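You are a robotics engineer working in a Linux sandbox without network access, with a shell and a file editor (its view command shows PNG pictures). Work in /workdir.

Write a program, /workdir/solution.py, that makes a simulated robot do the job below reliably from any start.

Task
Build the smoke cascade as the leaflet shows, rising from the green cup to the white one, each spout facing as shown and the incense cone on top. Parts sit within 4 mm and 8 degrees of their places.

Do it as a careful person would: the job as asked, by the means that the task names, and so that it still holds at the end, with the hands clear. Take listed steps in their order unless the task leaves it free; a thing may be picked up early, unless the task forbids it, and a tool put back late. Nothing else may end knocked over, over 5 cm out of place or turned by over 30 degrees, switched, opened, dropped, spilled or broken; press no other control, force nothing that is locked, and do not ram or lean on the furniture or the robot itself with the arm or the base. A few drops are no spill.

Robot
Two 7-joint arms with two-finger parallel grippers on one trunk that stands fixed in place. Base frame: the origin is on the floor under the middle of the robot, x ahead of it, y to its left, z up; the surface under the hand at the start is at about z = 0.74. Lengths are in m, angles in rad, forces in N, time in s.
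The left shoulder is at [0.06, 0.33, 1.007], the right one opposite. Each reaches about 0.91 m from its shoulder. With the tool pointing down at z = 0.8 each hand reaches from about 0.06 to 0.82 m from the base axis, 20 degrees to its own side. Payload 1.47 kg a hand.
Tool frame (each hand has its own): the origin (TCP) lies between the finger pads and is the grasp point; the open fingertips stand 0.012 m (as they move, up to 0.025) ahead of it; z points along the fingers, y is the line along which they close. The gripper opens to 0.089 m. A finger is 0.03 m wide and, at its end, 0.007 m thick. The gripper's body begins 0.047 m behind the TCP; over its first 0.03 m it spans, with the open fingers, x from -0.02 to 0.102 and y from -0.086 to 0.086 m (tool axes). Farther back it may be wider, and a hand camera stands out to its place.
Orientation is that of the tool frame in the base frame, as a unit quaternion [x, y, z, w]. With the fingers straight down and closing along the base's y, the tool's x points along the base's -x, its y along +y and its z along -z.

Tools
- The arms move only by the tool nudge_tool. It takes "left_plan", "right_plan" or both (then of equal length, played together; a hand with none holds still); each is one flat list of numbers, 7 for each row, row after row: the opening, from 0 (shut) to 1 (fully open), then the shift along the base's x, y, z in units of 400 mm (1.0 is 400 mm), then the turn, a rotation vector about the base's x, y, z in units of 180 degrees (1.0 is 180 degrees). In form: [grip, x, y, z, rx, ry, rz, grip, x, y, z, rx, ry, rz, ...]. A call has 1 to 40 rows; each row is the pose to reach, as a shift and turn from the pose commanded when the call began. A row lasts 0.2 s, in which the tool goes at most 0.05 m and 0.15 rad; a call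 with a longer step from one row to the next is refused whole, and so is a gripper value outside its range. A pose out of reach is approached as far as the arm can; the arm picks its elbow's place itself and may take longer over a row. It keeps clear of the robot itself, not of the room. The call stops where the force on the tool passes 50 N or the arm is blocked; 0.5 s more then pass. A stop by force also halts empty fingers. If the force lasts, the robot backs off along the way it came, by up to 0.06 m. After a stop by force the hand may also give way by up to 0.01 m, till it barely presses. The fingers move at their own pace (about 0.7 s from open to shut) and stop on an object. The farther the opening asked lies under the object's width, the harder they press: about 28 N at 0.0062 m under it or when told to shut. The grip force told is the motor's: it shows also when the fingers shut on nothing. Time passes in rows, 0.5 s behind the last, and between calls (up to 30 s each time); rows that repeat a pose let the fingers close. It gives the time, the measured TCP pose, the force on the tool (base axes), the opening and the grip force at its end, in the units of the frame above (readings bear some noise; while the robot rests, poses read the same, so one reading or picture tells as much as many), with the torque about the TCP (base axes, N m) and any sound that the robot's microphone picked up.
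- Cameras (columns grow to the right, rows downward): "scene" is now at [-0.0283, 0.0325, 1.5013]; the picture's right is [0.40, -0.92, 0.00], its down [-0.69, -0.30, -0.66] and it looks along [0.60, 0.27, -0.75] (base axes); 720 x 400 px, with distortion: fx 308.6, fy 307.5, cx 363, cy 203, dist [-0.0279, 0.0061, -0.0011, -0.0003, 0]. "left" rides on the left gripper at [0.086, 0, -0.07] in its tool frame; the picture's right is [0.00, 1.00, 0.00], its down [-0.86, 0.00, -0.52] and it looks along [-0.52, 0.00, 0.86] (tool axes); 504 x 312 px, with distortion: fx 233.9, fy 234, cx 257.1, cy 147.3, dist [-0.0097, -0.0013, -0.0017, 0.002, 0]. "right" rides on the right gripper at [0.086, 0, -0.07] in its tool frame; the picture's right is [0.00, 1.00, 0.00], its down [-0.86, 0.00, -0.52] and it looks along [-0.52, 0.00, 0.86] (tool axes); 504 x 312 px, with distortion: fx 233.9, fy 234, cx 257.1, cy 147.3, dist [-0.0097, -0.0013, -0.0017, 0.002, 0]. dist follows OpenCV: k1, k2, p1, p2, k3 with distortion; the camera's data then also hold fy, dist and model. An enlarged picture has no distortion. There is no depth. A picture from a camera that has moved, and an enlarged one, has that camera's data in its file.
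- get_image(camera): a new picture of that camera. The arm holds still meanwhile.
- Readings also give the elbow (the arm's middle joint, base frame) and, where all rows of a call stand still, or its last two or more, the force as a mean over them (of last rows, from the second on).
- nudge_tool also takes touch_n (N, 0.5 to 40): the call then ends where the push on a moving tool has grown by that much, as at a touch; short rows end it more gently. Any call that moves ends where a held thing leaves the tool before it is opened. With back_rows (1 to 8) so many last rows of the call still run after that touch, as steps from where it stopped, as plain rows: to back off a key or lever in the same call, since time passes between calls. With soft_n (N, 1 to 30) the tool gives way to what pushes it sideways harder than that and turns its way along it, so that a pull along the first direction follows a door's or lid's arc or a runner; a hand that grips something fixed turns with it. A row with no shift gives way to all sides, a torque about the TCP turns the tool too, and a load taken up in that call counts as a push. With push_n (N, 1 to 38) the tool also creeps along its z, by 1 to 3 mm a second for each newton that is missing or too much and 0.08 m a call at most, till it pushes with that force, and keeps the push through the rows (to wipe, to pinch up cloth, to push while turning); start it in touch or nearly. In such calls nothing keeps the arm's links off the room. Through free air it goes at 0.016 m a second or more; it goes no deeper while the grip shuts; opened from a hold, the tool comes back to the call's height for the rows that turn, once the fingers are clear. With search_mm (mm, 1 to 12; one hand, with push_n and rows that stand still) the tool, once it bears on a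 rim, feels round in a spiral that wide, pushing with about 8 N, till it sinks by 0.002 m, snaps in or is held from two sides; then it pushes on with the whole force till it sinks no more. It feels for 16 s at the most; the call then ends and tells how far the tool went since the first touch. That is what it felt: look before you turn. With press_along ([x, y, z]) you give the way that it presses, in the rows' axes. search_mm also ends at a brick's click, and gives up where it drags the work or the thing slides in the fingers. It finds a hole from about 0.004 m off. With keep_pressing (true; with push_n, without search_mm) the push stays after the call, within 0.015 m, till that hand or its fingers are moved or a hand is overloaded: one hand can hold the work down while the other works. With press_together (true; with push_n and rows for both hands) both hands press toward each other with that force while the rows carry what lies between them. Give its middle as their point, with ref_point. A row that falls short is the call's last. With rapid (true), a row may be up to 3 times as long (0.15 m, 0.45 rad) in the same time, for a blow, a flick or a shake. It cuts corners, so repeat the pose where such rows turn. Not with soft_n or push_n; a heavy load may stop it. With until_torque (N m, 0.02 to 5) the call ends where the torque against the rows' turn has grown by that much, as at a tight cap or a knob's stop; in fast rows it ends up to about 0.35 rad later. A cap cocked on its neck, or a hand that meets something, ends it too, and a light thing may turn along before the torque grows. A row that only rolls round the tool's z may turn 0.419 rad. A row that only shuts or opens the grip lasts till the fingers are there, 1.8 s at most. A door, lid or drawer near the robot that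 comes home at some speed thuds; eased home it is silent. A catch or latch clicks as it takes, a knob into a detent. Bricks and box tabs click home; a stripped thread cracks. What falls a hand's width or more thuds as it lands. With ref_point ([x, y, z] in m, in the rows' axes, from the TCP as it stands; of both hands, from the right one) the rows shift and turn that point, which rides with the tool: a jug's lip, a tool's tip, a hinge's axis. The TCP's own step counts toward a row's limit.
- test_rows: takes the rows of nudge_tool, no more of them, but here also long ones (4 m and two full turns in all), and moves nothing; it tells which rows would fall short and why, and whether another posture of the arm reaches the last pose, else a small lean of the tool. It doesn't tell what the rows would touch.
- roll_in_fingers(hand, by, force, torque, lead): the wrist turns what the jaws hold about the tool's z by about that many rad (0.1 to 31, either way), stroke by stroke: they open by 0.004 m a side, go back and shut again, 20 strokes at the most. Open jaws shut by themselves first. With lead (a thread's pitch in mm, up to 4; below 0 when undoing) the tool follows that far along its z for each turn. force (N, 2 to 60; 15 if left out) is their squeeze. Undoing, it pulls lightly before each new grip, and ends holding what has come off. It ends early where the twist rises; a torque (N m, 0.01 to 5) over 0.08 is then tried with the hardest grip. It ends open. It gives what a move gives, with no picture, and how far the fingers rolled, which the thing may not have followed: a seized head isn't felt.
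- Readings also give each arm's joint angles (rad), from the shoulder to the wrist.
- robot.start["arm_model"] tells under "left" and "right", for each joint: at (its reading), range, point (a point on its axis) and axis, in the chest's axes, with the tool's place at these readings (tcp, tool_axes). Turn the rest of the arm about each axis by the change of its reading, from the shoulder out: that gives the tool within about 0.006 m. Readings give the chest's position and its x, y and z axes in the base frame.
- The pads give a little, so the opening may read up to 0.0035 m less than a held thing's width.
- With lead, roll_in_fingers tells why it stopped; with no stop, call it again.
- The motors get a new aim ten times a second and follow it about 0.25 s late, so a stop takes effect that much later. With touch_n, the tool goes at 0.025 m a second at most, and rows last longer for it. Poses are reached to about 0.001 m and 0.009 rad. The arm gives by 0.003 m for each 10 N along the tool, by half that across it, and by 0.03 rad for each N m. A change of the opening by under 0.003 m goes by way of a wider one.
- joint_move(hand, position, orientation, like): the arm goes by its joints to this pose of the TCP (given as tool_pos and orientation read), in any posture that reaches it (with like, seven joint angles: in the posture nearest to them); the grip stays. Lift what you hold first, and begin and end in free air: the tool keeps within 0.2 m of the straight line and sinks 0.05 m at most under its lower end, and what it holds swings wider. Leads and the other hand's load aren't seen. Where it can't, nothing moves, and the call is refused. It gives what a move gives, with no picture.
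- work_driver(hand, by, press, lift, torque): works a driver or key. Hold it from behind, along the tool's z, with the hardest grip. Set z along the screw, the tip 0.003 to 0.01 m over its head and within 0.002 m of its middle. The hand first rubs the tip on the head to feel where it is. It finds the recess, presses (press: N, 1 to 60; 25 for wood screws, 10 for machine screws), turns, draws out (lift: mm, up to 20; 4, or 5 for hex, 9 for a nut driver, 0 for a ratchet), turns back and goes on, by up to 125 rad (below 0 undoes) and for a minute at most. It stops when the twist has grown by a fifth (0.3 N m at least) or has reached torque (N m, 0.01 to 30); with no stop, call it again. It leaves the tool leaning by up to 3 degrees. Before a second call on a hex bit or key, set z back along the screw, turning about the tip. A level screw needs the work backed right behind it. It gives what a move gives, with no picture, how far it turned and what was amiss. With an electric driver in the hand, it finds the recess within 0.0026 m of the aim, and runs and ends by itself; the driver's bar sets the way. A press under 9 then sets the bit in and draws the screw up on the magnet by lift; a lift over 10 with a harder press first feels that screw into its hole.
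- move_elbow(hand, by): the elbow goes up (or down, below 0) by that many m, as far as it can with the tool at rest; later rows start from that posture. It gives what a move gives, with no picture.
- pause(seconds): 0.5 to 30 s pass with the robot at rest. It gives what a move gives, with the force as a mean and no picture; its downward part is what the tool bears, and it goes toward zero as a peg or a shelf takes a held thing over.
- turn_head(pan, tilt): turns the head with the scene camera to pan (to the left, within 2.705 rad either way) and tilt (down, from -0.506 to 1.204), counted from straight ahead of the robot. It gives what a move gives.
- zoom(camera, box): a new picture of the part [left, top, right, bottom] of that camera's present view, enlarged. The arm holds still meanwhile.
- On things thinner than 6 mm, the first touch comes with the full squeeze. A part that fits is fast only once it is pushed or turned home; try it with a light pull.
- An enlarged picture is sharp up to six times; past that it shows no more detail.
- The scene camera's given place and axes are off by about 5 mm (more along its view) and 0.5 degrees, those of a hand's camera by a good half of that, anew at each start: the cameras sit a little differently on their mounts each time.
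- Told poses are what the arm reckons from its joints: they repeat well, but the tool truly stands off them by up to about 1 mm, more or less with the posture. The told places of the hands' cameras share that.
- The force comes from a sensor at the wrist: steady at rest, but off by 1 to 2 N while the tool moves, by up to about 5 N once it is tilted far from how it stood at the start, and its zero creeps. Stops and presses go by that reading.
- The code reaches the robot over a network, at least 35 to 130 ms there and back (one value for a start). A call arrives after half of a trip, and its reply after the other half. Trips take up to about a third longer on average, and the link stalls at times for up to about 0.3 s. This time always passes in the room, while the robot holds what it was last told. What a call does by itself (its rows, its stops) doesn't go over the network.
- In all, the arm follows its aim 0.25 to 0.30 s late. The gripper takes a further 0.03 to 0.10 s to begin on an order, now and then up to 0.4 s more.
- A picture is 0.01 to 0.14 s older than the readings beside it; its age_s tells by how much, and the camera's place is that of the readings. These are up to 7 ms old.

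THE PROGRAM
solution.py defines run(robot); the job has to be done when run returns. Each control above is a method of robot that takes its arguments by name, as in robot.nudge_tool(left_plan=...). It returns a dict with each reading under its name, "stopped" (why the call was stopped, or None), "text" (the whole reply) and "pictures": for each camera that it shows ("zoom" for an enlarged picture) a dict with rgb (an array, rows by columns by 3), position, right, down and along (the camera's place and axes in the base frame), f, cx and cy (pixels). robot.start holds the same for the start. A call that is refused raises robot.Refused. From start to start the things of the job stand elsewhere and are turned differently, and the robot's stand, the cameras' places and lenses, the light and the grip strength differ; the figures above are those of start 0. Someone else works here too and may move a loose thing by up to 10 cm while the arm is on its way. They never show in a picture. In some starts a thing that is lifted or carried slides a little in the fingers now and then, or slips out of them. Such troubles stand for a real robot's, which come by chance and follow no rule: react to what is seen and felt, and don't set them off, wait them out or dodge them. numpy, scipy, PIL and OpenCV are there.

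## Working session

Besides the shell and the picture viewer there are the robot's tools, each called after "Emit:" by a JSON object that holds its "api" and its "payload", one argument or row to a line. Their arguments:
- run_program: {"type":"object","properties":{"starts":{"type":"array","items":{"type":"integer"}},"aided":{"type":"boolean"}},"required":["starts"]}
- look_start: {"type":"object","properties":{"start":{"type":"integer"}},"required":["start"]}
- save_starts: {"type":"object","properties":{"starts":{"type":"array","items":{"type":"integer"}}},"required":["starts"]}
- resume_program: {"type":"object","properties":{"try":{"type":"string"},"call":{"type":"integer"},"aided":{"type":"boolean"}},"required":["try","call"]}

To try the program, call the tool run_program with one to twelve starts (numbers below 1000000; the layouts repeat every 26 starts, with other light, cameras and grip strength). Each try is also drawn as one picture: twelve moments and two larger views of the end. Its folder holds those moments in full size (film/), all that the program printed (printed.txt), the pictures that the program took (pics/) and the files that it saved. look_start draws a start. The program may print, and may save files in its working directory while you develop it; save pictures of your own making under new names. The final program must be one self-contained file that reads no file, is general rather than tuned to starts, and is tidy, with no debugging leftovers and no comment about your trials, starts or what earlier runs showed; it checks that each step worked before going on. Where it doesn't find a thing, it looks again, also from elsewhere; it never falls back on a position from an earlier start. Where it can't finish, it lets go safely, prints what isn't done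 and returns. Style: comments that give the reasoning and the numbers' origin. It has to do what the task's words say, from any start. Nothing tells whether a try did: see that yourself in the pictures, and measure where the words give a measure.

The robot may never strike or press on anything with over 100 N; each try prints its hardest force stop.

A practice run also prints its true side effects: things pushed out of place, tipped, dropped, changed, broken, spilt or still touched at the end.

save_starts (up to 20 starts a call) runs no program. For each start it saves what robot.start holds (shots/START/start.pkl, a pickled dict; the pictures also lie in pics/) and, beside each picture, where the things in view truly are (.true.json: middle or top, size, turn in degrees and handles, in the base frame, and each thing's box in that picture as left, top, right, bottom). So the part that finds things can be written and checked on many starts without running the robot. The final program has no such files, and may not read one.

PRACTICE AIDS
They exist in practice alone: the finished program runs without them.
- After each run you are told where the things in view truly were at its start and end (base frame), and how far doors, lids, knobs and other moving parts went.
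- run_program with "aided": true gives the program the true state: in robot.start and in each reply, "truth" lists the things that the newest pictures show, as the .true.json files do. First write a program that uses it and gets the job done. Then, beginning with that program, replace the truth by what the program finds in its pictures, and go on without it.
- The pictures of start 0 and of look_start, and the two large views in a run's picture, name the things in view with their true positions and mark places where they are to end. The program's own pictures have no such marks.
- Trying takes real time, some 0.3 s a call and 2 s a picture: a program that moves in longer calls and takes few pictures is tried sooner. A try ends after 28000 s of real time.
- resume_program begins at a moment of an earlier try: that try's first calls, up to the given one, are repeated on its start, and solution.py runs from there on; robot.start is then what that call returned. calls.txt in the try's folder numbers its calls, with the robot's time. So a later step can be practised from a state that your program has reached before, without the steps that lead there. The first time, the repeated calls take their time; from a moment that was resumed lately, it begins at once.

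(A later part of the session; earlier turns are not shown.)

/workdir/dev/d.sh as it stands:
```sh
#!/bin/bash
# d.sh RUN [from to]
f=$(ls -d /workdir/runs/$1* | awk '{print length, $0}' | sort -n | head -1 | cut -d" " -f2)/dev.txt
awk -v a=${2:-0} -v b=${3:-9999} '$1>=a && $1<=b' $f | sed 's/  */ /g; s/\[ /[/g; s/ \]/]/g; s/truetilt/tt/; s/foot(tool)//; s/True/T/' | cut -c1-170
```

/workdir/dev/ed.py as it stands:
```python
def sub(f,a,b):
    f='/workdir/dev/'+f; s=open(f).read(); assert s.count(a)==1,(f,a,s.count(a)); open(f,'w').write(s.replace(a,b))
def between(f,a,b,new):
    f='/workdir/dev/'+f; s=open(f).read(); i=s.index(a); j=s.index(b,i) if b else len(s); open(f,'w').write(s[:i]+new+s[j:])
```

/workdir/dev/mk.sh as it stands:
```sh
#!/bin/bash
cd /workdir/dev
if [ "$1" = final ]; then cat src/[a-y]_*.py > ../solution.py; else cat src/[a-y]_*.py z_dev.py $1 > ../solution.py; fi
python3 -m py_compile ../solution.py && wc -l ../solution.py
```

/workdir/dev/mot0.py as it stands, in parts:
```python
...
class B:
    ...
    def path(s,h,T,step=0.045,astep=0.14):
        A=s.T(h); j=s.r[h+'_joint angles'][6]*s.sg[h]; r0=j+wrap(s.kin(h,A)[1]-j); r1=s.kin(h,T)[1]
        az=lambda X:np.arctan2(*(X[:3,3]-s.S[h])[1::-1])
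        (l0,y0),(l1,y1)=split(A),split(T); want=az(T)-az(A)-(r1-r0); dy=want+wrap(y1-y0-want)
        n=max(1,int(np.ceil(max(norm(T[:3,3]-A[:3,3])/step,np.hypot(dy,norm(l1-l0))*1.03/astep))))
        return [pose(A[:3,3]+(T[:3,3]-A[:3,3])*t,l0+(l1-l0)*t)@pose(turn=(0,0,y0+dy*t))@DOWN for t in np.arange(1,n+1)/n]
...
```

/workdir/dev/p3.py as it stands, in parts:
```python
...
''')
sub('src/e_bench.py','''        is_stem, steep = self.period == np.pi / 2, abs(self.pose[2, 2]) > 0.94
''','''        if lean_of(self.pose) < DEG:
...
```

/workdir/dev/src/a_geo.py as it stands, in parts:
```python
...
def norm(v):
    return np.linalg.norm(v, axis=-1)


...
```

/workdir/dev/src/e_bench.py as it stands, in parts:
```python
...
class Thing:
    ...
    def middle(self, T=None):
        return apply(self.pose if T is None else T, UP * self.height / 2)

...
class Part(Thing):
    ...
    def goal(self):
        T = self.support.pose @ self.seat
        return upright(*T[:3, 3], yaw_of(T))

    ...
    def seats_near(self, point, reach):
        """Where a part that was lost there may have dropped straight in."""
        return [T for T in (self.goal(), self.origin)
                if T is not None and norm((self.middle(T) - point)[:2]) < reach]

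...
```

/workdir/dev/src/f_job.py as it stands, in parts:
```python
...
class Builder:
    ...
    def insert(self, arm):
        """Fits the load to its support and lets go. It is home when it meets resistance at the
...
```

```bash
cd /workdir/dev; cat src/d_arm.py
```

```text
# ---------------------------------------------------------------- the arms
# A cloud holds points on the things, with how far each may be off as a fourth column.

WIDEST = 0.0888     # the gripper's full opening, as it reads
SHUT = 0.003        # the least opening at which the fingers don't press on each other
PLAY = 0.0035       # each open finger's distance from a part: more than a close look is off by
SQUEEZE = 0.005     # asked under a part's width: about 20 N, since 0.0062 gives 28 N
SLANT = 48 * DEG    # the most that the tool tilts: from one side to the other it stands a part up
DOWN = pose(turn=(0, np.pi, 0))     # fingers straight down, closing along y
# The hand camera in the tool frame, as the robot tells it.
MOUNT = pose((0.086, 0, -0.0703), (0, -31.13 * DEG, 0)) @ pose(turn=(0, 0, np.pi / 2))


class Trouble(Exception):
    """A step did not work; the message says what was seen or felt."""


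def tool_at(point, yaw, tilt=0.0):
    """A tool pose with the fingers down. They point away from the camera's side by tilt,
    and at yaw 0 the camera rides on the robot's side."""
    return pose(point, (0, 0, yaw)) @ pose(turn=(0, -tilt, 0)) @ DOWN


def pinch(point, yaw, tilt, width, offset, depth):
    """Such a pose that has the point between the pads, offset from their middle and at depth
    from the fingertips."""
    return tool_at(point, yaw, tilt) @ pose((offset, 0, depth - fingertip(width)))


def hull(narrow, wide):
    """Boxes in the tool frame (low and high corners; y for one side) that hold the gripper
    at all openings from narrow to wide. The sizes (mm) are from side views of it."""
    y0, y1, tip = narrow / 2 / MM, wide / 2 / MM, fingertip(narrow) / MM
    boxes = np.array([(-15.5, 15.5, y0, y1 + 7, tip - 40, tip),         # plate
                      (-8, 8, y0, y1 + 14, tip - 50, tip - 8),          # its backing
                      (-15, 15, y0, y1 + 20, -60, tip - 36),            # the linkage, in steps
                      (-15, 15, y0, y1 + 34, -80, tip - 46),
                      (-10, 10, y0, y1 + 53, -90, tip - 53),
                      (-25, 35, -55, 55, -100, -43),                    # body
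                      (-42, 42, -55, 55, -250, -100),                   # body and wrist
                      (-60, -30, -20, 20, -122, -82),                   # plug
                      (70, 115, -16, 16, -102, -62),                    # camera
                      (35, 85, -6, 6, -130, -88)]) * MM                 # its strut
    return boxes[:, 0::2], boxes[:, 1::2]


def lowest(T, boxes):
    """The height over the table of such boxes and their mirror images, at pose T."""
    middle, half = (boxes[1] + boxes[0]) / 2, (boxes[1] - boxes[0]) / 2
    lower_side = middle @ T[2, :3] - 2 * np.maximum(middle[:, 1] * T[2, 1], 0)
    return (lower_side - half @ np.abs(T[2, :3])).min() + T[2, 3] - TABLE


def gap(T, boxes, cloud):
    """Their least distance from a cloud, counted up to 0.03 m, and their height over the table."""
    middles, halves = (boxes[1] + boxes[0]) / 2, (boxes[1] - boxes[0]) / 2
    least, height = 0.03, lowest(T, boxes)
    near = cloud[cloud[:, 2] + cloud[:, 3] > TABLE + height - least]
    x, y, z = apply(inv(T), near[:, :3]).T
    for m, h in zip(middles, halves):
        across = np.maximum(abs(x - m[0]) - h[0], abs(abs(y) - m[1]) - h[1])
        least = np.min(np.maximum(across, abs(z - m[2]) - h[2]) - near[:, 3], initial=least)
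    return least, height


def hand_gap(T, narrow, wide, cloud):
    """The same for the gripper. Past 35 degrees of tilt the wrist's joints come low too; they
    lie 0.19 to 0.32 m behind the TCP and stand out by 0.12 m, to a side that varies."""
    gaps = [gap(T, hull(narrow, wide), cloud)]
    if T[2, 2] > -np.cos(35 * DEG):
        gaps.append(gap(T, np.array([[(-0.12, -0.12, -0.32)], [(0.12, 0.12, -0.19)]]), cloud))
    return np.min(gaps, 0)


def blocked(eye, point, cloud):
    """Whether a cloud comes within 4 mm of the line of sight, short of its last 10 mm."""
    way, to = unit(eye - point), cloud[:, :3] - point
    along = to @ way
    return bool(((along > 0.01) & ((to * to).sum(1) - along ** 2 < 0.004 ** 2)).any())


class Arm:
    def __init__(self, robot, side):
        self.robot, self.side, self.reply = robot, side, robot.start
        self.sign = 1 if side == "left" else -1
        self.shoulder = np.array([0.06, 0.33 * self.sign, 1.007])   # from the robot's description
        # It rests high and out to its side, clear of the other arm and of the head's view.
        self.rest = tool_at((0.26, 0.52 * self.sign, 1.09), 0.76 * self.sign + np.pi)
        self.mount = MOUNT          # the camera's true place on the tool, once measured
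        self.offset = np.zeros(3)   # between the tool's place by the camera and by the readings
        self.aim = self.measured()  # the commanded pose, from which rows are counted
        self.opening = self.width()             # the commanded opening
        self.load, self.grip = None, None       # the held part and its pose in the tool frame
        self.failed = []            # (pose, cost): it didn't get there, or had no view or hold

    # ------------------------------------------------------------ what it feels

    def reading(self, name):
        return self.reply[f"{self.side}_{name}"]

    def width(self):
        return self.reading("width")

    def force(self):
        return np.array(self.reading("wrist_force"))

    def squeezes(self):
        """Empty fingers get to the opening that was asked, and then the motor rests."""
        return self.reading("gripper_force") > 3 and self.width() > self.opening + 0.8 * MM

    def measured(self):
        return pose(self.reading("tool_pos") + self.offset,
                    Rotation.from_quat(self.reading("orientation")).as_rotvec())

    def held(self):
        """The pose of its load."""
        return self.aim @ self.grip

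    # ------------------------------------------------------------ what it can do

    def posture(self, T):
        """The reach to spare at pose T, and the last joint's turn there (0 with the camera on
        the far side). From the arm's model: the wrist lies 0.247 m behind the TCP and 0.076 m
        off the tool's axis, and 0.2 to 0.649 m from the shoulder."""
        z = T[:3, 2]
        span = T[:3, 3] - 0.247 * z - self.shoulder
        out = unit(span - (span @ z) * z)
        reach = norm(span - 0.076 * out)
        return min(0.649 - reach, reach - 0.2), np.arctan2(-out @ T[:3, 1], out @ T[:3, 0])

    def reaches(self, T, spare=0.01):
        """The last joint stops at 3.05 rad; the rest of that is for the elbow's own drift."""
        reach, roll = self.posture(T)
        return reach > spare and abs(roll) < 2.7

    def roll_to(self, T):
        return abs(self.posture(T)[1] - self.posture(self.aim)[1])

    def room(self, T, cloud):
        """The gap of the hand and its load to the things at pose T, and to the table."""
        gaps = [hand_gap(T, self.width(), self.width(), cloud)]
        if self.load:
            gaps.append(gap(T @ self.grip, (self.load.corners[:1], self.load.corners[-1:]), cloud))
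        return np.min(gaps, 0)

    def failures_near(self, T):
        return sum(cost for F, cost in self.failed if (apart(T, F) < (0.06, 0.2)).all())

    def line(self, A, B, step=0.04, turn_step=0.13):
        """Poses on the straight way from A to B, turning the way round that the wrist can.
        The steps stay under a row's limits of 0.05 m and 0.15 rad."""
        def angles(T):
            lean = swing(-UP, T[:3, 2])
            bearing = np.arctan2(*(T[:3, 3] - self.shoulder)[1::-1])
            roll = self.posture(T)[1]
            if abs(roll) > 2.7:     # near half a turn, only the joint's reading tells which way
                joint = -self.sign * self.reading("joint angles")[6]
                roll = joint + wrap(roll - joint)
            return lean, yaw_of(pose(turn=-lean) @ T @ DOWN), bearing - roll

        (lean0, yaw0, free0), (lean1, yaw1, free1) = angles(A), angles(B)
        turn = free1 - free0 + wrap(yaw1 - yaw0 - free1 + free0)
        way, tilt = B[:3, 3] - A[:3, 3], lean1 - lean0
        n = int(max(norm(way) / step, np.hypot(turn, norm(tilt)) / turn_step)) + 1
        return [pose(A[:3, 3] + way * t, lean0 + tilt * t) @ pose(turn=UP * (yaw0 + turn * t))
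                @ DOWN for t in np.arange(1, n + 1) / n]

    # ------------------------------------------------------------ moving

    def nudge(self, poses, **options):
        """One call of nudge_tool, in its units of 0.4 m and half a turn."""
        grip = np.clip(self.opening / WIDEST, 0, 1)
        rows = [(grip, *(T - self.aim)[:3, 3] / 0.4, *turn_between(self.aim, T) / np.pi)
                for T in poses]
        options[f"{self.side}_plan"] = np.ravel(rows).tolist()
        self.reply = self.robot.nudge_tool(**options)

    def move(self, T, step=0.04):
        """Straight to T through free air; the last row is repeated to let the arm settle. Poses
        are reached to 1 mm and 0.01 rad, so five times that means that something is amiss."""
        poses = self.line(self.aim, T, step) + [T]
        for piece in (poses[i:i + 40] for i in range(0, len(poses), 40)):
            self.nudge(piece)
            self.aim, why = piece[-1], self.reply["stopped"]
            if why or (apart(self.measured(), self.aim) > (5 * MM, 0.05)).any():
                self.reply = self.robot.pause(seconds=1)
                self.aim = self.measured()
                if self.load and not self.squeezes():
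                    # The stop comes 0.5 s late, by when the hand has gone on by up to 0.1 m.
                    back = (poses[0] - self.aim)[:3, 3]
                    back = unit(back) * min(norm(back), 0.1)
                    self.load.last = self.load.middle(self.held()) + back
                    raise Trouble(f"the {self.load.name} has slipped out of the fingers")
                self.failed.append((T, 10))
                raise Trouble(f"the {self.side} arm: {why or 'it fell short'}")
            if self.load:
                self.load.last = self.load.middle(self.held())

    def rise(self, by, step=0.04):
        self.move(shifted(self.aim, UP * by), step)

    def ready(self):
        """Goes by its joints to a pose high before the shoulder, with the upper arm straight
        up. On straight ways the elbow wanders, till the first joint may meet its stop."""
        self.reply = self.robot.joint_move(
            hand=self.side, position=[0.53, 0.33 * self.sign, 1.07], orientation=[1, 0, 0, 0],
            like=[0, 0, 0, 1.78, 0, 1.4, 0])
        self.aim = self.measured()

    def lower(self, depth, force):
        """Down by depth or until something pushes back by force; returns what is left of depth."""
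        T = shifted(self.aim, -UP * depth)
        self.nudge(self.line(self.aim, T, 3 * MM), touch_n=force)
        left = self.measured()[2, 3] - T[2, 3]
        self.aim = shifted(T, UP * left) if self.reply["stopped"] else T
        return left

    def ease(self, height, zero):
        """Feels its way straight up or down to a height of the TCP, and returns how far it
        stayed short. Aiming 2.5 mm ahead pushes with 4 to 5 N, and downward it goes on till that
        is resisted. The hand gives way to side forces (counted from zero) by 0.3 mm a newton,
        about as the arm itself does; where it sticks it rocks a little, as with a tight peg."""
        rocking = np.array([(0, 0, 0), (0, 0, 0), (1, 0, 0), (-1.5, 1, 0), (0.5, -2, 0)]) * 0.7 * MM
        way, ahead, stalls = np.sign(height - self.aim[2, 3]), 2.5 * MM, 0
        left = (height - self.measured()[2, 3]) * way
        while left > -ahead * (way < 0) and stalls < (len(rocking) if left > 1.5 * MM else 1):
            side = (self.force() - zero) * [1, 1, 0]
            T = shifted(self.aim, side * 0.3 * MM * (norm(side) > 0.4) + rocking[stalls])
            T[2, 3] = height + way * (ahead - left)
            self.move(T)
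            before, left = left, (height - self.measured()[2, 3]) * way
            stalls = stalls + 1 if before - left < 0.6 * MM else 0
        return left

    def open_to(self, width):
        self.opening = min(width, WIDEST)
        self.nudge([self.aim] * 2)

    # ------------------------------------------------------------ its camera

    def look(self, points):
        """A picture of these points. Its camera data are finer than the tool's readings, so
        the tool's pose is taken from them."""
        box = box_round(self.robot.start["pictures"][self.side], self.aim @ self.mount, points)
        picture = self.robot.zoom(camera=self.side, box=box)["pictures"]["zoom"]
        self.aim = camera_pose(picture) @ inv(MOUNT)
        self.offset = self.aim[:3, 3] - self.reading("tool_pos")
        view = View(picture, self.aim @ self.mount)
        view.hand = [(finger_mesh(self.width(), linkage=True), self.aim)]
        if self.load:
            view.hand.append((self.load.mesh, self.held()))
        return view

    def calibrate(self):
        """Measures how the camera sits on its mount, from the fingers at three openings. It is
        said to be off by about 3 mm and 0.3 degrees; the search goes four times as far."""
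        shots, fingers = [], grid((-0.02, 0.02), (-0.05, 0.05), (-0.005, 0.026))
        for width in (0.014, 0.04, 0.066):
            self.open_to(width)
            view = self.look(apply(self.aim, fingers))
            view.T, view.eye = MOUNT, MOUNT[:3, 3]
            shots.append((view, finger_mesh(self.width()), ()))
        T = best_of(shots, [np.eye(4)], grid(*[np.arange(-13, 14) * MM] * 3), MM)
        T = fit(shots, T, MOUNT, np.r_[[5 * MM] * 3, [0.3 * DEG] * 3], np.eye(4))
        good = np.mean([match(view, mesh, T)[0] for view, mesh, _ in shots]) > 0.35
        if good:
            self.mount = inv(T) @ MOUNT
        return good
```

```bash
cd /workdir/dev; cat > /tmp/p2.py <<'EOF'
import sys; sys.path.insert(0,'/workdir/dev')
from ed import *
sub('src/e_bench.py','''        return [T for T in (self.goal(), self.origin)
                if T is not None and norm((self.middle(T) - point)[:2]) < reach]''','''        seats = None if self.support.pose is None else self.goal(), self.origin
        return [T for T in seats if T is not None and norm((self.middle(T) - point)[:2]) < reach]''')
EOF
python3 /tmp/p2.py; awk 'length>100' src/*.py; ./mk.sh
```

```text
2233 ../solution.py
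```

Emit:
{"api": "run_program", "payload": {
  "starts": [72,73,74,75,76,77,78,79,80,81,82,83],
  "aided": false
}}

```text
start 72: the program ran to its end; ended at 441 s after 316 calls; force stops 0; side effects: none; picture: runs/043_start72/film.png
truly, at the start (base frame, m): black basin middle [0.602, -0.077, 0.753], turned -96.0 degrees; shortest stem middle [0.66, 0.213, 0.773], turned -95.0 degrees; green spouted cup middle [0.505, 0.086, 0.756], turned -149.0 degrees; short stem middle [0.668, 0.305, 0.785], turned -95.0 degrees; yellow spouted cup middle [0.432, 0.312, 0.756], turned 47.0 degrees; long stem middle [0.655, 0.168, 0.797], turned -95.0 degrees; blue spouted cup middle [0.609, -0.301, 0.756], turned 160.0 degrees; longest stem middle [0.664, 0.259, 0.809], turned -95.0 degrees; white spouted cup middle [0.582, 0.402, 0.756], turned 152.0 degrees; brass cone collar middle [0.456, -0.037, 0.753], turned -3.0 degrees; incense cone middle [0.49, -0.239, 0.758], turned 38.0 degrees; raw paste bar middle [0.355, 0.895, 0.746], turned -90.0 degrees; raw paste bar middle [0.402, 0.895, 0.746], turned -90.0 degrees; raw paste bar middle [0.449, 0.895, 0.746], turned -90.0 degrees; raw paste bar middle [0.496, 0.895, 0.746], turned -90.0 degrees; wooden punch middle [0.545, 0.895, 0.756], turned -90.0 degrees
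truly, at the end (base frame, m): black basin middle [0.602, -0.077, 0.753], turned -96.0 degrees; shortest stem middle [0.58, -0.119, 0.773], turned -96.0 degrees; green spouted cup middle [0.574, -0.118, 0.803], turned 174.0 degrees; short stem middle [0.585, -0.076, 0.785], turned -96.0 degrees; yellow spouted cup middle [0.584, -0.082, 0.827], turned -97.0 degrees; long stem middle [0.628, -0.08, 0.797], turned -6.0 degrees; blue spouted cup middle [0.622, -0.08, 0.851], turned 175.0 degrees; longest stem middle [0.633, -0.036, 0.809], turned -5.0 degrees; white spouted cup middle [0.633, -0.042, 0.875], turned -95.0 degrees; brass cone collar middle [0.634, -0.036, 0.89], turned -10.0 degrees; incense cone middle [0.634, -0.036, 0.916], turned 54.0 degrees
[441s] The smoke cascade is built.

start 73: the program ran to its end; ended at 499 s after 371 calls; force stops 0; side effects: none; picture: runs/043_start73/film.png
truly, at the start (base frame, m): black basin middle [0.494, 0.442, 0.753], turned -136.0 degrees; shortest stem middle [0.383, 0.6, 0.773], turned -11.0 degrees; green spouted cup middle [0.444, 0.26, 0.756], turned 87.0 degrees; short stem middle [0.293, 0.619, 0.785], turned -11.0 degrees; yellow spouted cup middle [0.317, 0.408, 0.756], turned -175.0 degrees; long stem middle [0.428, 0.591, 0.797], turned -11.0 degrees; blue spouted cup middle [0.707, 0.142, 0.756], turned -171.0 degrees; longest stem middle [0.338, 0.609, 0.809], turned -11.0 degrees; brass cone collar middle [0.659, 0.249, 0.753], turned -49.0 degrees; incense cone middle [0.78, 0.357, 0.758], turned -99.0 degrees; stem holder middle [0.36, 0.605, 0.752], turned -11.0 degrees; leaflet middle [0.613, 0.66, 0.873], turned -42.0 degrees
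truly, at the end (base frame, m): black basin middle [0.494, 0.442, 0.753], turned -136.0 degrees; shortest stem middle [0.45, 0.424, 0.773], turned -46.0 degrees; green spouted cup middle [0.446, 0.429, 0.803], turned 133.0 degrees; short stem middle [0.481, 0.455, 0.785], turned 44.0 degrees; yellow spouted cup middle [0.477, 0.451, 0.827], turned -136.0 degrees; long stem middle [0.512, 0.423, 0.797], turned -136.0 degrees; blue spouted cup middle [0.508, 0.427, 0.851], turned 134.0 degrees; longest stem middle [0.543, 0.453, 0.809], turned 44.0 degrees; white spouted cup middle [0.539, 0.449, 0.875], turned -138.0 degrees; brass cone collar middle [0.544, 0.453, 0.89], turned -28.0 degrees; incense cone middle [0.544, 0.454, 0.916], turned -33.0 degrees; stem holder middle [0.36, 0.605, 0.752], turned -11.0 degrees
[171s] Trying again: the yellow cup has slipped out of the fingers.
[498s] The smoke cascade is built.

start 74: the program ran to its end; ended at 460 s after 322 calls; force stops 0; side effects: none; picture: runs/043_start74/film.png
truly, at the start (base frame, m): black basin middle [0.563, -0.119, 0.753], turned -69.0 degrees; shortest stem middle [0.655, 0.221, 0.773], turned -87.0 degrees; green spouted cup middle [0.386, -0.089, 0.756], turned 97.0 degrees; short stem middle [0.65, 0.312, 0.785], turned -87.0 degrees; yellow spouted cup middle [0.487, 0.418, 0.756], turned -136.0 degrees; long stem middle [0.657, 0.175, 0.797], turned -87.0 degrees; blue spouted cup middle [0.509, -0.285, 0.756], turned -116.0 degrees; longest stem middle [0.653, 0.266, 0.809], turned -87.0 degrees; white spouted cup middle [0.442, 0.205, 0.756], turned -178.0 degrees; brass cone collar middle [0.664, -0.348, 0.753], turned -99.0 degrees; incense cone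 middle [0.717, -0.32, 0.758], turned -82.0 degrees; stem holder middle [0.654, 0.244, 0.752], turned -87.0 degrees
truly, at the end (base frame, m): black basin middle [0.563, -0.119, 0.753], turned -69.0 degrees; shortest stem middle [0.561, -0.167, 0.773], turned -70.0 degrees; green spouted cup middle [0.556, -0.169, 0.803], turned -160.0 degrees; short stem middle [0.546, -0.126, 0.785], turned 111.0 degrees; yellow spouted cup middle [0.548, -0.132, 0.827], turned -70.0 degrees; long stem middle [0.587, -0.11, 0.797], turned -159.0 degrees; blue spouted cup middle [0.582, -0.113, 0.851], turned -159.0 degrees; longest stem middle [0.571, -0.069, 0.809], turned 21.0 degrees; white spouted cup middle [0.574, -0.075, 0.875], turned -69.0 degrees; brass cone collar middle [0.571, -0.07, 0.89], turned -87.0 degrees; incense cone middle [0.571, -0.069, 0.916], turned -60.0 degrees
[460s] The smoke cascade is built.

start 75: the program ran to its end; ended at 498 s after 342 calls; force stops 0; side effects: none; picture: runs/043_start75/film.png
truly, at the start (base frame, m): black basin middle [0.705, 0.091, 0.753], turned -83.0 degrees; shortest stem middle [0.734, 0.309, 0.773], turned -78.0 degrees; green spouted cup middle [0.746, -0.262, 0.756], turned 122.0 degrees; short stem middle [0.715, 0.399, 0.785], turned -78.0 degrees; yellow spouted cup middle [0.538, 0.296, 0.756], turned -109.0 degrees; long stem middle [0.744, 0.264, 0.797], turned -78.0 degrees; blue spouted cup middle [0.627, -0.092, 0.756], turned 9.0 degrees; longest stem middle [0.725, 0.354, 0.809], turned -78.0 degrees; white spouted cup middle [0.625, 0.246, 0.756], turned -164.0 degrees; brass cone collar middle [0.707, -0.058, 0.753], turned 2.0 degrees; incense cone middle [0.568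, -0.051, 0.758], turned -88.0 degrees; raw paste bar middle [0.455, 0.895, 0.746], turned -90.0 degrees; raw paste bar middle [0.502, 0.895, 0.746], turned -90.0 degrees; raw paste bar middle [0.549, 0.895, 0.746], turned -90.0 degrees; raw paste bar middle [0.596, 0.895, 0.746], turned -90.0 degrees
truly, at the end (base frame, m): black basin middle [0.705, 0.091, 0.753], turned -83.0 degrees; green spouted cup middle [0.686, 0.045, 0.803], turned -174.0 degrees; short stem middle [0.687, 0.089, 0.785], turned 97.0 degrees; yellow spouted cup middle [0.688, 0.083, 0.827], turned -83.0 degrees; blue spouted cup middle [0.724, 0.093, 0.851], turned -173.0 degrees; longest stem middle [0.726, 0.138, 0.809], turned 7.0 degrees; white spouted cup middle [0.726, 0.132, 0.875], turned -83.0 degrees; brass cone collar middle [0.726, 0.138, 0.89], turned 9.0 degrees; incense cone middle [0.726, 0.137, 0.916], turned -60.0 degrees
[498s] The smoke cascade is built.

start 76: the program ran to its end; ended at 457 s after 337 calls; force stops 0; side effects: none; picture: runs/043_start76/film.png
truly, at the start (base frame, m): black basin middle [0.585, 0.048, 0.753], turned 97.0 degrees; shortest stem middle [0.733, 0.189, 0.773], turned -87.0 degrees; green spouted cup middle [0.713, -0.296, 0.756], turned 134.0 degrees; short stem middle [0.727, 0.281, 0.785], turned -87.0 degrees; yellow spouted cup middle [0.706, -0.113, 0.756], turned -92.0 degrees; long stem middle [0.736, 0.143, 0.797], turned -87.0 degrees; blue spouted cup middle [0.547, -0.13, 0.756], turned 4.0 degrees; longest stem middle [0.73, 0.235, 0.809], turned -87.0 degrees; white spouted cup middle [0.699, 0.404, 0.756], turned 136.0 degrees; brass cone collar middle [0.802, -0.365, 0.753], turned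 157.0 degrees; incense cone middle [0.664, -0.184, 0.758], turned 175.0 degrees; raw paste bar middle [0.455, 0.845, 0.746], turned -90.0 degrees; raw paste bar middle [0.502, 0.845, 0.746], turned -90.0 degrees; raw paste bar middle [0.549, 0.845, 0.746], turned -90.0 degrees; raw paste bar middle [0.596, 0.845, 0.746], turned -90.0 degrees; wooden punch middle [0.645, 0.845, 0.756], turned -90.0 degrees
truly, at the end (base frame, m): black basin middle [0.585, 0.048, 0.753], turned 97.0 degrees; shortest stem middle [0.597, 0.094, 0.773], turned -83.0 degrees; green spouted cup middle [0.603, 0.095, 0.803], turned 7.0 degrees; short stem middle [0.603, 0.05, 0.785], turned -83.0 degrees; yellow spouted cup middle [0.602, 0.056, 0.827], turned 97.0 degrees; long stem middle [0.559, 0.045, 0.797], turned 96.0 degrees; blue spouted cup middle [0.565, 0.046, 0.851], turned 7.0 degrees; longest stem middle [0.564, 0.001, 0.809], turned -83.0 degrees; white spouted cup middle [0.563, 0.007, 0.875], turned 97.0 degrees; brass cone collar middle [0.565, 0.002, 0.89], turned -175.0 degrees; incense cone middle [0.565, 0.002, 0.916], turned -155.0 degrees
[457s] The smoke cascade is built.

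start 77: the program ran to its end; ended at 492 s after 353 calls; force stops 0; side effects: none; picture: runs/043_start77/film.png
truly, at the start (base frame, m): black basin middle [0.589, 0.069, 0.753], turned -89.0 degrees; shortest stem middle [0.645, 0.285, 0.773], turned -86.0 degrees; green spouted cup middle [0.617, -0.126, 0.756], turned 43.0 degrees; short stem middle [0.638, 0.377, 0.785], turned -86.0 degrees; yellow spouted cup middle [0.449, -0.138, 0.756], turned -63.0 degrees; long stem middle [0.649, 0.239, 0.797], turned -86.0 degrees; blue spouted cup middle [0.467, -0.28, 0.756], turned 37.0 degrees; longest stem middle [0.642, 0.331, 0.809], turned -86.0 degrees; white spouted cup middle [0.551, 0.301, 0.756], turned 135.0 degrees; brass cone collar middle [0.382, 0.083, 0.753], turned 121.0 degrees; incense cone middle [0.521, -0.073, 0.758], turned -158.0 degrees; stem holder middle [0.643, 0.308, 0.752], turned -86.0 degrees; leaflet middle [0.798, 0.183, 0.873], turned -91.0 degrees
truly, at the end (base frame, m): black basin middle [0.589, 0.069, 0.753], turned -89.0 degrees; shortest stem middle [0.572, 0.025, 0.773], turned -89.0 degrees; green spouted cup middle [0.566, 0.025, 0.803], turned -178.0 degrees; short stem middle [0.571, 0.069, 0.785], turned -88.0 degrees; yellow spouted cup middle [0.572, 0.063, 0.827], turned -88.0 degrees; long stem middle [0.615, 0.07, 0.797], turned 1.0 degrees; blue spouted cup middle [0.609, 0.07, 0.851], turned -180.0 degrees; longest stem middle [0.614, 0.114, 0.809], turned 1.0 degrees; white spouted cup middle [0.614, 0.108, 0.875], turned -89.0 degrees; brass cone collar middle [0.614, 0.113, 0.89], turned 145.0 degrees; incense cone middle [0.614, 0.114, 0.916], turned -121.0 degrees
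[355s] Trying again: the white cup has slipped out of the fingers.
[492s] The smoke cascade is built.

start 78: the program ran to its end; ended at 471 s after 347 calls; force stops 0; side effects: none; picture: runs/043_start78/film.png
truly, at the start (base frame, m): black basin middle [0.582, 0.11, 0.753], turned -92.0 degrees; shortest stem middle [0.599, 0.296, 0.773], turned -105.0 degrees; green spouted cup middle [0.565, -0.131, 0.756], turned 117.0 degrees; short stem middle [0.623, 0.385, 0.785], turned -105.0 degrees; yellow spouted cup middle [0.446, 0.294, 0.756], turned -80.0 degrees; long stem middle [0.587, 0.252, 0.797], turned -105.0 degrees; blue spouted cup middle [0.419, 0.118, 0.756], turned 107.0 degrees; longest stem middle [0.611, 0.341, 0.809], turned -105.0 degrees; white spouted cup middle [0.497, 0.437, 0.756], turned -11.0 degrees; brass cone collar middle [0.772, -0.238, 0.753], turned 175.0 degrees; incense cone middle [0.539, -0.019, 0.758], turned 172.0 degrees; stem holder middle [0.605, 0.319, 0.752], turned -105.0 degrees; leaflet middle [0.8, 0.086, 0.873], turned -86.0 degrees
truly, at the end (base frame, m): black basin middle [0.582, 0.11, 0.753], turned -92.0 degrees; shortest stem middle [0.562, 0.067, 0.773], turned -92.0 degrees; green spouted cup middle [0.556, 0.067, 0.803], turned 179.0 degrees; short stem middle [0.564, 0.111, 0.785], turned -91.0 degrees; yellow spouted cup middle [0.564, 0.104, 0.827], turned -92.0 degrees; long stem middle [0.608, 0.109, 0.797], turned 178.0 degrees; blue spouted cup middle [0.602, 0.109, 0.851], turned 178.0 degrees; longest stem middle [0.609, 0.153, 0.809], turned -92.0 degrees; white spouted cup middle [0.609, 0.147, 0.875], turned -92.0 degrees; brass cone collar middle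 [0.61, 0.153, 0.89], turned -119.0 degrees; incense cone middle [0.61, 0.153, 0.916], turned -167.0 degrees
[110s] Trying again: the green cup has slipped out of the fingers.
[470s] The smoke cascade is built.

start 79: the program ran to its end; ended at 458 s after 347 calls; force stops 0; side effects: none; picture: runs/043_start79/film.png
truly, at the start (base frame, m): black basin middle [0.533, 0.076, 0.753], turned 177.0 degrees; shortest stem middle [0.689, 0.221, 0.773], turned -84.0 degrees; green spouted cup middle [0.474, -0.322, 0.756], turned -121.0 degrees; short stem middle [0.68, 0.312, 0.785], turned -84.0 degrees; yellow spouted cup middle [0.691, 0.082, 0.756], turned -146.0 degrees; long stem middle [0.693, 0.175, 0.797], turned -84.0 degrees; blue spouted cup middle [0.478, -0.15, 0.756], turned -138.0 degrees; longest stem middle [0.684, 0.267, 0.809], turned -84.0 degrees; white spouted cup middle [0.77, 0.301, 0.756], turned -88.0 degrees; brass cone collar middle [0.589, -0.097, 0.753], turned 38.0 degrees; incense cone middle [0.704, -0.149, 0.758], turned -106.0 degrees; raw paste bar middle [0.452, 0.845, 0.746], turned -90.0 degrees; raw paste bar middle [0.405, 0.845, 0.746], turned -90.0 degrees; raw paste bar middle [0.499, 0.845, 0.746], turned -90.0 degrees; raw paste bar middle [0.546, 0.845, 0.746], turned -90.0 degrees; wooden punch middle [0.595, 0.845, 0.756], turned -90.0 degrees
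truly, at the end (base frame, m): black basin middle [0.533, 0.076, 0.753], turned 177.0 degrees; shortest stem middle [0.49, 0.097, 0.773], turned -93.0 degrees; green spouted cup middle [0.491, 0.103, 0.803], turned 87.0 degrees; short stem middle [0.534, 0.094, 0.785], turned -3.0 degrees; yellow spouted cup middle [0.528, 0.094, 0.827], turned 177.0 degrees; long stem middle [0.532, 0.05, 0.797], turned 177.0 degrees; blue spouted cup middle [0.532, 0.056, 0.851], turned 86.0 degrees; longest stem middle [0.575, 0.048, 0.809], turned -3.0 degrees; white spouted cup middle [0.57, 0.048, 0.875], turned 177.0 degrees; brass cone collar middle [0.576, 0.049, 0.89], turned 58.0 degrees; incense cone middle [0.576, 0.049, 0.916], turned -87.0 degrees
[458s] The smoke cascade is built.

start 80: the program ran to its end; ended at 479 s after 335 calls; force stops 0; side effects: none; picture: runs/043_start80/film.png
truly, at the start (base frame, m): black basin middle [0.673, -0.003, 0.753], turned -168.0 degrees; shortest stem middle [0.734, 0.214, 0.773], turned -58.0 degrees; green spouted cup middle [0.611, -0.187, 0.756], turned -101.0 degrees; short stem middle [0.685, 0.293, 0.785], turned -58.0 degrees; yellow spouted cup middle [0.553, 0.23, 0.756], turned 165.0 degrees; long stem middle [0.758, 0.175, 0.797], turned -58.0 degrees; blue spouted cup middle [0.513, -0.295, 0.756], turned 1.0 degrees; longest stem middle [0.709, 0.254, 0.809], turned -58.0 degrees; white spouted cup middle [0.485, 0.025, 0.756], turned -123.0 degrees; brass cone collar middle [0.501, -0.174, 0.753], turned 120.0 degrees; incense cone middle [0.732, -0.158, 0.758], turned -73.0 degrees; raw paste bar middle [0.455, 0.845, 0.746], turned -90.0 degrees; raw paste bar middle [0.502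, 0.845, 0.746], turned -90.0 degrees; raw paste bar middle [0.549, 0.845, 0.746], turned -90.0 degrees; raw paste bar middle [0.596, 0.845, 0.746], turned -90.0 degrees; wooden punch middle [0.645, 0.845, 0.756], turned -90.0 degrees
truly, at the end (base frame, m): black basin middle [0.673, -0.003, 0.753], turned -168.0 degrees; shortest stem middle [0.626, 0.006, 0.773], turned -78.0 degrees; green spouted cup middle [0.625, 0.013, 0.803], turned 101.0 degrees; short stem middle [0.669, 0.015, 0.785], turned 12.0 degrees; yellow spouted cup middle [0.663, 0.013, 0.827], turned -169.0 degrees; long stem middle [0.678, -0.028, 0.797], turned -170.0 degrees; blue spouted cup middle [0.677, -0.022, 0.851], turned 102.0 degrees; longest stem middle [0.721, -0.019, 0.809], turned -78.0 degrees; white spouted cup middle [0.716, -0.02, 0.875], turned -168.0 degrees; brass cone collar middle [0.721, -0.018, 0.89], turned 133.0 degrees; incense cone middle [0.722, -0.018, 0.916], turned -61.0 degrees
[479s] The smoke cascade is built.

start 81: the program ran to its end; ended at 459 s after 320 calls; force stops 0; side effects: none; picture: runs/043_start81/film.png
truly, at the start (base frame, m): black basin middle [0.601, 0.014, 0.753], turned -90.0 degrees; shortest stem middle [0.638, 0.227, 0.773], turned -91.0 degrees; green spouted cup middle [0.463, -0.358, 0.756], turned 118.0 degrees; short stem middle [0.64, 0.319, 0.785], turned -91.0 degrees; yellow spouted cup middle [0.544, 0.318, 0.756], turned 152.0 degrees; long stem middle [0.637, 0.181, 0.797], turned -91.0 degrees; blue spouted cup middle [0.454, -0.08, 0.756], turned 10.0 degrees; longest stem middle [0.639, 0.273, 0.809], turned -91.0 degrees; white spouted cup middle [0.444, 0.273, 0.756],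 turned -47.0 degrees; brass cone collar middle [0.552, -0.132, 0.753], turned -26.0 degrees; incense cone middle [0.505, -0.284, 0.758], turned -10.0 degrees; raw paste bar middle [0.449, 0.845, 0.746], turned -90.0 degrees; raw paste bar middle [0.402, 0.845, 0.746], turned -90.0 degrees; raw paste bar middle [0.496, 0.845, 0.746], turned -90.0 degrees; wooden punch middle [0.545, 0.845, 0.756], turned -90.0 degrees; raw paste bar middle [0.355, 0.845, 0.746], turned -90.0 degrees
truly, at the end (base frame, m): black basin middle [0.601, 0.014, 0.753], turned -90.0 degrees; shortest stem middle [0.583, -0.03, 0.773], turned -90.0 degrees; green spouted cup middle [0.577, -0.03, 0.803], turned -179.0 degrees; short stem middle [0.583, 0.014, 0.785], turned 91.0 degrees; yellow spouted cup middle [0.583, 0.008, 0.827], turned -89.0 degrees; long stem middle [0.627, 0.014, 0.797], turned -180.0 degrees; blue spouted cup middle [0.621, 0.014, 0.851], turned -179.0 degrees; longest stem middle [0.627, 0.058, 0.809], turned -90.0 degrees; white spouted cup middle [0.627, 0.051, 0.875], turned -90.0 degrees; brass cone collar middle [0.627, 0.058, 0.89], turned -4.0 degrees; incense cone middle [0.628, 0.058, 0.916], turned 12.0 degrees
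[459s] The smoke cascade is built.

start 82: the program ran to its end; ended at 435 s after 323 calls; force stops 0; side effects: none; picture: runs/043_start82/film.png
truly, at the start (base frame, m): black basin middle [0.654, 0.03, 0.753], turned -89.0 degrees; shortest stem middle [0.677, 0.256, 0.773], turned -103.0 degrees; green spouted cup middle [0.601, -0.247, 0.756], turned -119.0 degrees; short stem middle [0.698, 0.345, 0.785], turned -103.0 degrees; yellow spouted cup middle [0.468, 0.01, 0.756], turned -93.0 degrees; long stem middle [0.667, 0.211, 0.797], turned -103.0 degrees; blue spouted cup middle [0.57, -0.141, 0.756], turned 161.0 degrees; longest stem middle [0.688, 0.301, 0.809], turned -103.0 degrees; white spouted cup middle [0.581, 0.291, 0.756], turned -24.0 degrees; brass cone collar middle [0.642, -0.364, 0.753], turned -153.0 degrees; incense cone middle [0.713, -0.121, 0.758], turned -159.0 degrees; raw paste bar middle [0.452, 0.845, 0.746], turned -90.0 degrees; raw paste bar middle [0.405, 0.845, 0.746], turned -90.0 degrees; raw paste bar middle [0.499, 0.845, 0.746], turned -90.0 degrees; raw paste bar middle [0.546, 0.845, 0.746], turned -90.0 degrees; wooden punch middle [0.595, 0.845, 0.756], turned -90.0 degrees
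truly, at the end (base frame, m): black basin middle [0.654, 0.03, 0.753], turned -89.0 degrees; shortest stem middle [0.637, -0.015, 0.773], turned -88.0 degrees; green spouted cup middle [0.631, -0.015, 0.803], turned -178.0 degrees; short stem middle [0.636, 0.029, 0.785], turned -88.0 degrees; yellow spouted cup middle [0.637, 0.023, 0.827], turned -88.0 degrees; long stem middle [0.68, 0.03, 0.797], turned -179.0 degrees; blue spouted cup middle [0.674, 0.03, 0.851], turned -179.0 degrees; longest stem middle [0.679, 0.074, 0.809], turned 1.0 degrees; white spouted cup middle [0.68, 0.068, 0.875], turned -88.0 degrees; brass cone collar middle [0.68, 0.074, 0.89], turned -129.0 degrees; incense cone middle [0.681, 0.074, 0.916], turned -136.0 degrees
[435s] The smoke cascade is built.

start 83: the program ran to its end; ended at 447 s after 332 calls; force stops 0; side effects: none; picture: runs/043_start83/film.png
truly, at the start (base frame, m): black basin middle [0.61, -0.031, 0.753], turned 32.0 degrees; shortest stem middle [0.694, 0.264, 0.773], turned -97.0 degrees; green spouted cup middle [0.616, -0.234, 0.756], turned -12.0 degrees; short stem middle [0.705, 0.355, 0.785], turned -97.0 degrees; yellow spouted cup middle [0.588, 0.342, 0.756], turned 157.0 degrees; long stem middle [0.688, 0.218, 0.797], turned -97.0 degrees; blue spouted cup middle [0.522, -0.197, 0.756], turned 15.0 degrees; longest stem middle [0.7, 0.309, 0.809], turned -97.0 degrees; white spouted cup middle [0.507, 0.221, 0.756], turned -67.0 degrees; brass cone collar middle [0.611, 0.17, 0.753], turned 38.0 degrees; incense cone middle [0.577, -0.301, 0.758], turned -8.0 degrees; raw paste bar middle [0.452, 0.845, 0.746], turned -90.0 degrees; raw paste bar middle [0.499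, 0.845, 0.746], turned -90.0 degrees; raw paste bar middle [0.405, 0.845, 0.746], turned -90.0 degrees; raw paste bar middle [0.546, 0.845, 0.746], turned -90.0 degrees; wooden punch middle [0.595, 0.845, 0.756], turned -90.0 degrees
truly, at the end (base frame, m): black basin middle [0.61, -0.031, 0.753], turned 32.0 degrees; shortest stem middle [0.657, -0.023, 0.773], turned -149.0 degrees; green spouted cup middle [0.66, -0.028, 0.803], turned -58.0 degrees; short stem middle [0.62, -0.046, 0.785], turned 32.0 degrees; yellow spouted cup middle [0.625, -0.042, 0.827], turned 32.0 degrees; long stem middle [0.596, -0.009, 0.797], turned -58.0 degrees; blue spouted cup middle [0.599, -0.013, 0.851], turned -57.0 degrees; longest stem middle [0.559, -0.032, 0.809], turned 122.0 degrees; white spouted cup middle [0.564, -0.028, 0.875], turned 32.0 degrees; brass cone collar middle [0.56, -0.032, 0.89], turned 25.0 degrees; incense cone middle [0.56, -0.031, 0.916], turned 23.0 degrees
[447s] The smoke cascade is built.
```

View /workdir/runs/043_start73/film.png

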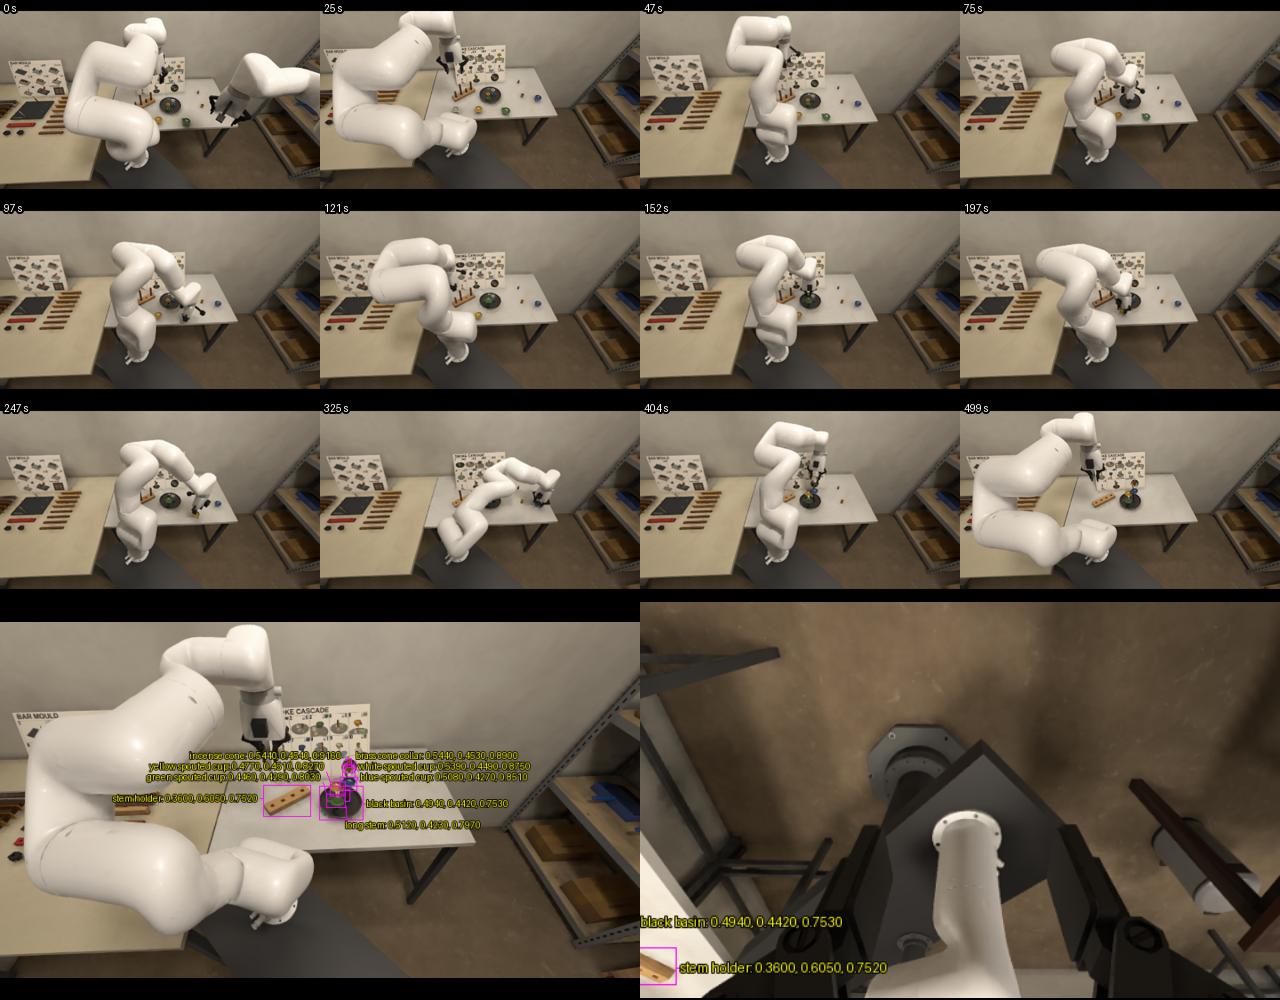

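```bash
cd /workdir/dev; ls ../runs/043_start73 ../runs/043_start73/film; cat e.sh; for s in 73 77 78; do echo == $s; ./d.sh 043_start$s | grep -B4 -A12 "slipped" | cut -c1-170; done
```

```text
../runs/043_start73:
calls.txt
dev.txt
film
film.png
log.pkl
pics
printed.txt
solution.py
tape.pkl

../runs/043_start73/film:
00_0s.png
01_25s.png
02_47s.png
03_75s.png
04_97s.png
05_121s.png
06_152s.png
07_197s.png
08_247s.png
09_325s.png
10_404s.png
11_499s.png
#!/bin/bash
./d.sh $1 $2 $3 | grep -E 'DROP|PLAN|pin|find|PRINT|MOVEFAIL|STOP|FORCE|False|TEXT|AUDIT' | grep -v 'again: dropped' | sed -E 's/ [0-9]+:0\.[0-9]+//g' | cut -c1-170
== 73
 161.0 #130 v27 track yellow cup T m0.84 sh1.00 d[-0.9 0.6] -0.7 
 164.7 #132 lower 25.0 left 0.8 F[0.2, 0.0, 0.0] side[-0.4 0.3]
 169.2 #135 STOP stopped in row 1 (left hand): the held thing left the tool; the commanded pose is now the measured one
 170.7 #136 MOVEFAIL [325.1 407.5 858.2 -173.8 26.8 24.4] [324.8 407.4 809. -174.1 26.7 24.7] [-0.335, -0.159, 0.141, 2.702, -0.143, 0.85, -0.394] (np.float64(0.082281852
 170.7 #136 PRINT Trying again: the yellow cup has slipped out of the fingers.
 170.7 #136 STATE
 177.7 #141 v28 pin yellow cup T 9.6s lean54 up0.0 21:0.11 54:0.67 116:0.26 106:0.30 54:0.82 83:0.36 38:0.13 45:0.25 40:0.21
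 177.7 #141 PLAN yellow cup left c4.7 w54 tilt6 post[58.5 0.3] -> [440. 240.] tilt-48 lean0 0.5s
 194.6 #147 lower 25.0 left 0.7 F[-0.1, 0.1, 0.0] side[0.2 -0.4]
 206.0 #153 lower 30.0 left 11.8 F[-0.3, 0.1, 0.5] touch side[0.3 0.7]
 213.2 #158 v30 track yellow cup T m0.84 sh1.00 d[0.9 0.9] 0.6 
 216.0 #160 v31 track basin T m0.79 sh0.84 d[0.6 -0.1] -0.5 
 220.8 #162 v32 track basin T m0.82 sh0.87 d[-0.8 0.5] 0.1 
 220.8 #162 AUDIT 2 green cup T 0.68/2.0
 220.8 #162 PLAN yellow cup left c0.1 w52 tilt0 post[115.9 -0.9] 0.0s
 223.9 #164 v33 track yellow cup False m0.09 sh0.77 d[7.8 18.2] -12.4 
 226.9 #167 v34 track yellow cup False m0.13 sh1.00 d[21.9 -9.] 34.7 
== 77
 346.5 #254 v49 track white cup T m0.74 sh1.00 d[0.2 0.5] -0.8 
 350.2 #256 lower 25.0 left -0.1 F[0.0, -0.1, 0.8] side[-0.4 -1.1]
 353.4 #258 STOP stopped in row 5 (left hand): the held thing left the tool; the commanded pose is now the measured one
 355.0 #259 MOVEFAIL [555.5 297.4 809.8 -149.8 99.8 0.] [555.5 297.7 809.9 -149.5 100. -0.4] [-0.117, 0.321, 0.187, 2.131, -0.093, 0.695, -1.047] (np.float64(0.2234656484
 355.0 #259 PRINT Trying again: the white cup has slipped out of the fingers.
 355.0 #259 STATE
 357.7 #262 v50 track stem holder T m0.89 sh0.45 d[0.1 1.3] 0.1 
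 361.9 #264 v51 track stem holder False m0.91 sh0.05 d[-0.2 -0.] -0.0 
 361.9 #264 v52 pin white cup T 5.0s lean0 up0.0 1:0.63 1:0.73 0:0.78 2:0.69 0:0.78 1:0.63 0:0.79 0:0.78 6:0.60
 368.9 #266 v54 track basin T m0.74 sh0.66 d[-0.8 0.1] -0.2 
 372.9 #268 v55 track basin T m0.79 sh0.72 d[0.3 -0.7] 0.3 
 372.9 #268 AUDIT 2 green cup T 0.62/1.0
 372.9 #268 AUDIT 2 yellow cup T 0.69/1.6
 372.9 #268 AUDIT 2 blue cup T 0.74/2.0
 372.9 #268 PLAN white cup left c0.3 w45 tilt0 post[221.2 1.2] 0.0s
 380.9 #271 v56 track white cup T m0.74 sh1.00 d[0.2 0.3] -0.6 
 384.6 #273 lower 25.0 left 0.2 F[0.2, -0.1, 0.9] side[-0.2 0.2]
== 78
 101.3 #74 v16 track green cup T m0.72 sh0.94 d[-0.6 -0.6] 0.9 
 104.9 #76 lower 25.0 left -0.5 F[0.2, -0.1, -0.4] side[0.4 0.]
 108.7 #78 STOP stopped in row 5 (right hand): the held thing left the tool; the commanded pose is now the measured one
 110.3 #79 MOVEFAIL [566.6 -136. 808.3 169.1 -61.6 0.] [566.6 -136.2 809. 169. -61.7 -0.2] [0.274, 0.447, 0.099, 1.93, -0.061, 0.77, 1.108] (np.float64(0.180060490257879)
 110.3 #79 PRINT Trying again: the green cup has slipped out of the fingers.
 110.3 #79 STATE
 117.3 #84 v17 pin green cup T 4.7s lean0 up-0.0 1:0.84 0:0.66 158:0.33 2:0.66 5:0.70 4:0.66 4:0.66 11:0.60 6:0.65
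 123.9 #86 v19 track basin T m0.86 sh0.98 d[-0.2 0.4] 0.4 
 127.2 #88 v20 track basin T m0.78 sh0.97 d[0.4 -0.3] 0.5 
 127.2 #88 PLAN green cup right c0.1 w55 tilt0 post[182.8 -1.3] 0.0s
 131.6 #91 v21 track green cup T m0.81 sh1.00 d[-0.2 0.8] -0.1 
 135.2 #93 lower 25.0 left -0.3 F[0.1, 0.3, -0.1] side[0.7 0.1]
 143.9 #99 v22 grip green cup w55.1 m0.75 [0.4 0. 0.5] [-0. 1.1 0.6] 
 143.9 #99 v23 track shortest stem T m0.73 sh0.65 d[-1. 0.3] 0.4 
 153.6 #108 ease left 0.2 side[0.4 0.3] 11 9 7 4 2 0 0/3
 154.6 #110 v24 grip green cup w55.1 m0.75 [-0. 0. 0.1] [-0. 0. 0.] 
 157.7 #113 v25 track basin T m0.69 sh0.28 d[-0.6 -1.] -0.8 
```

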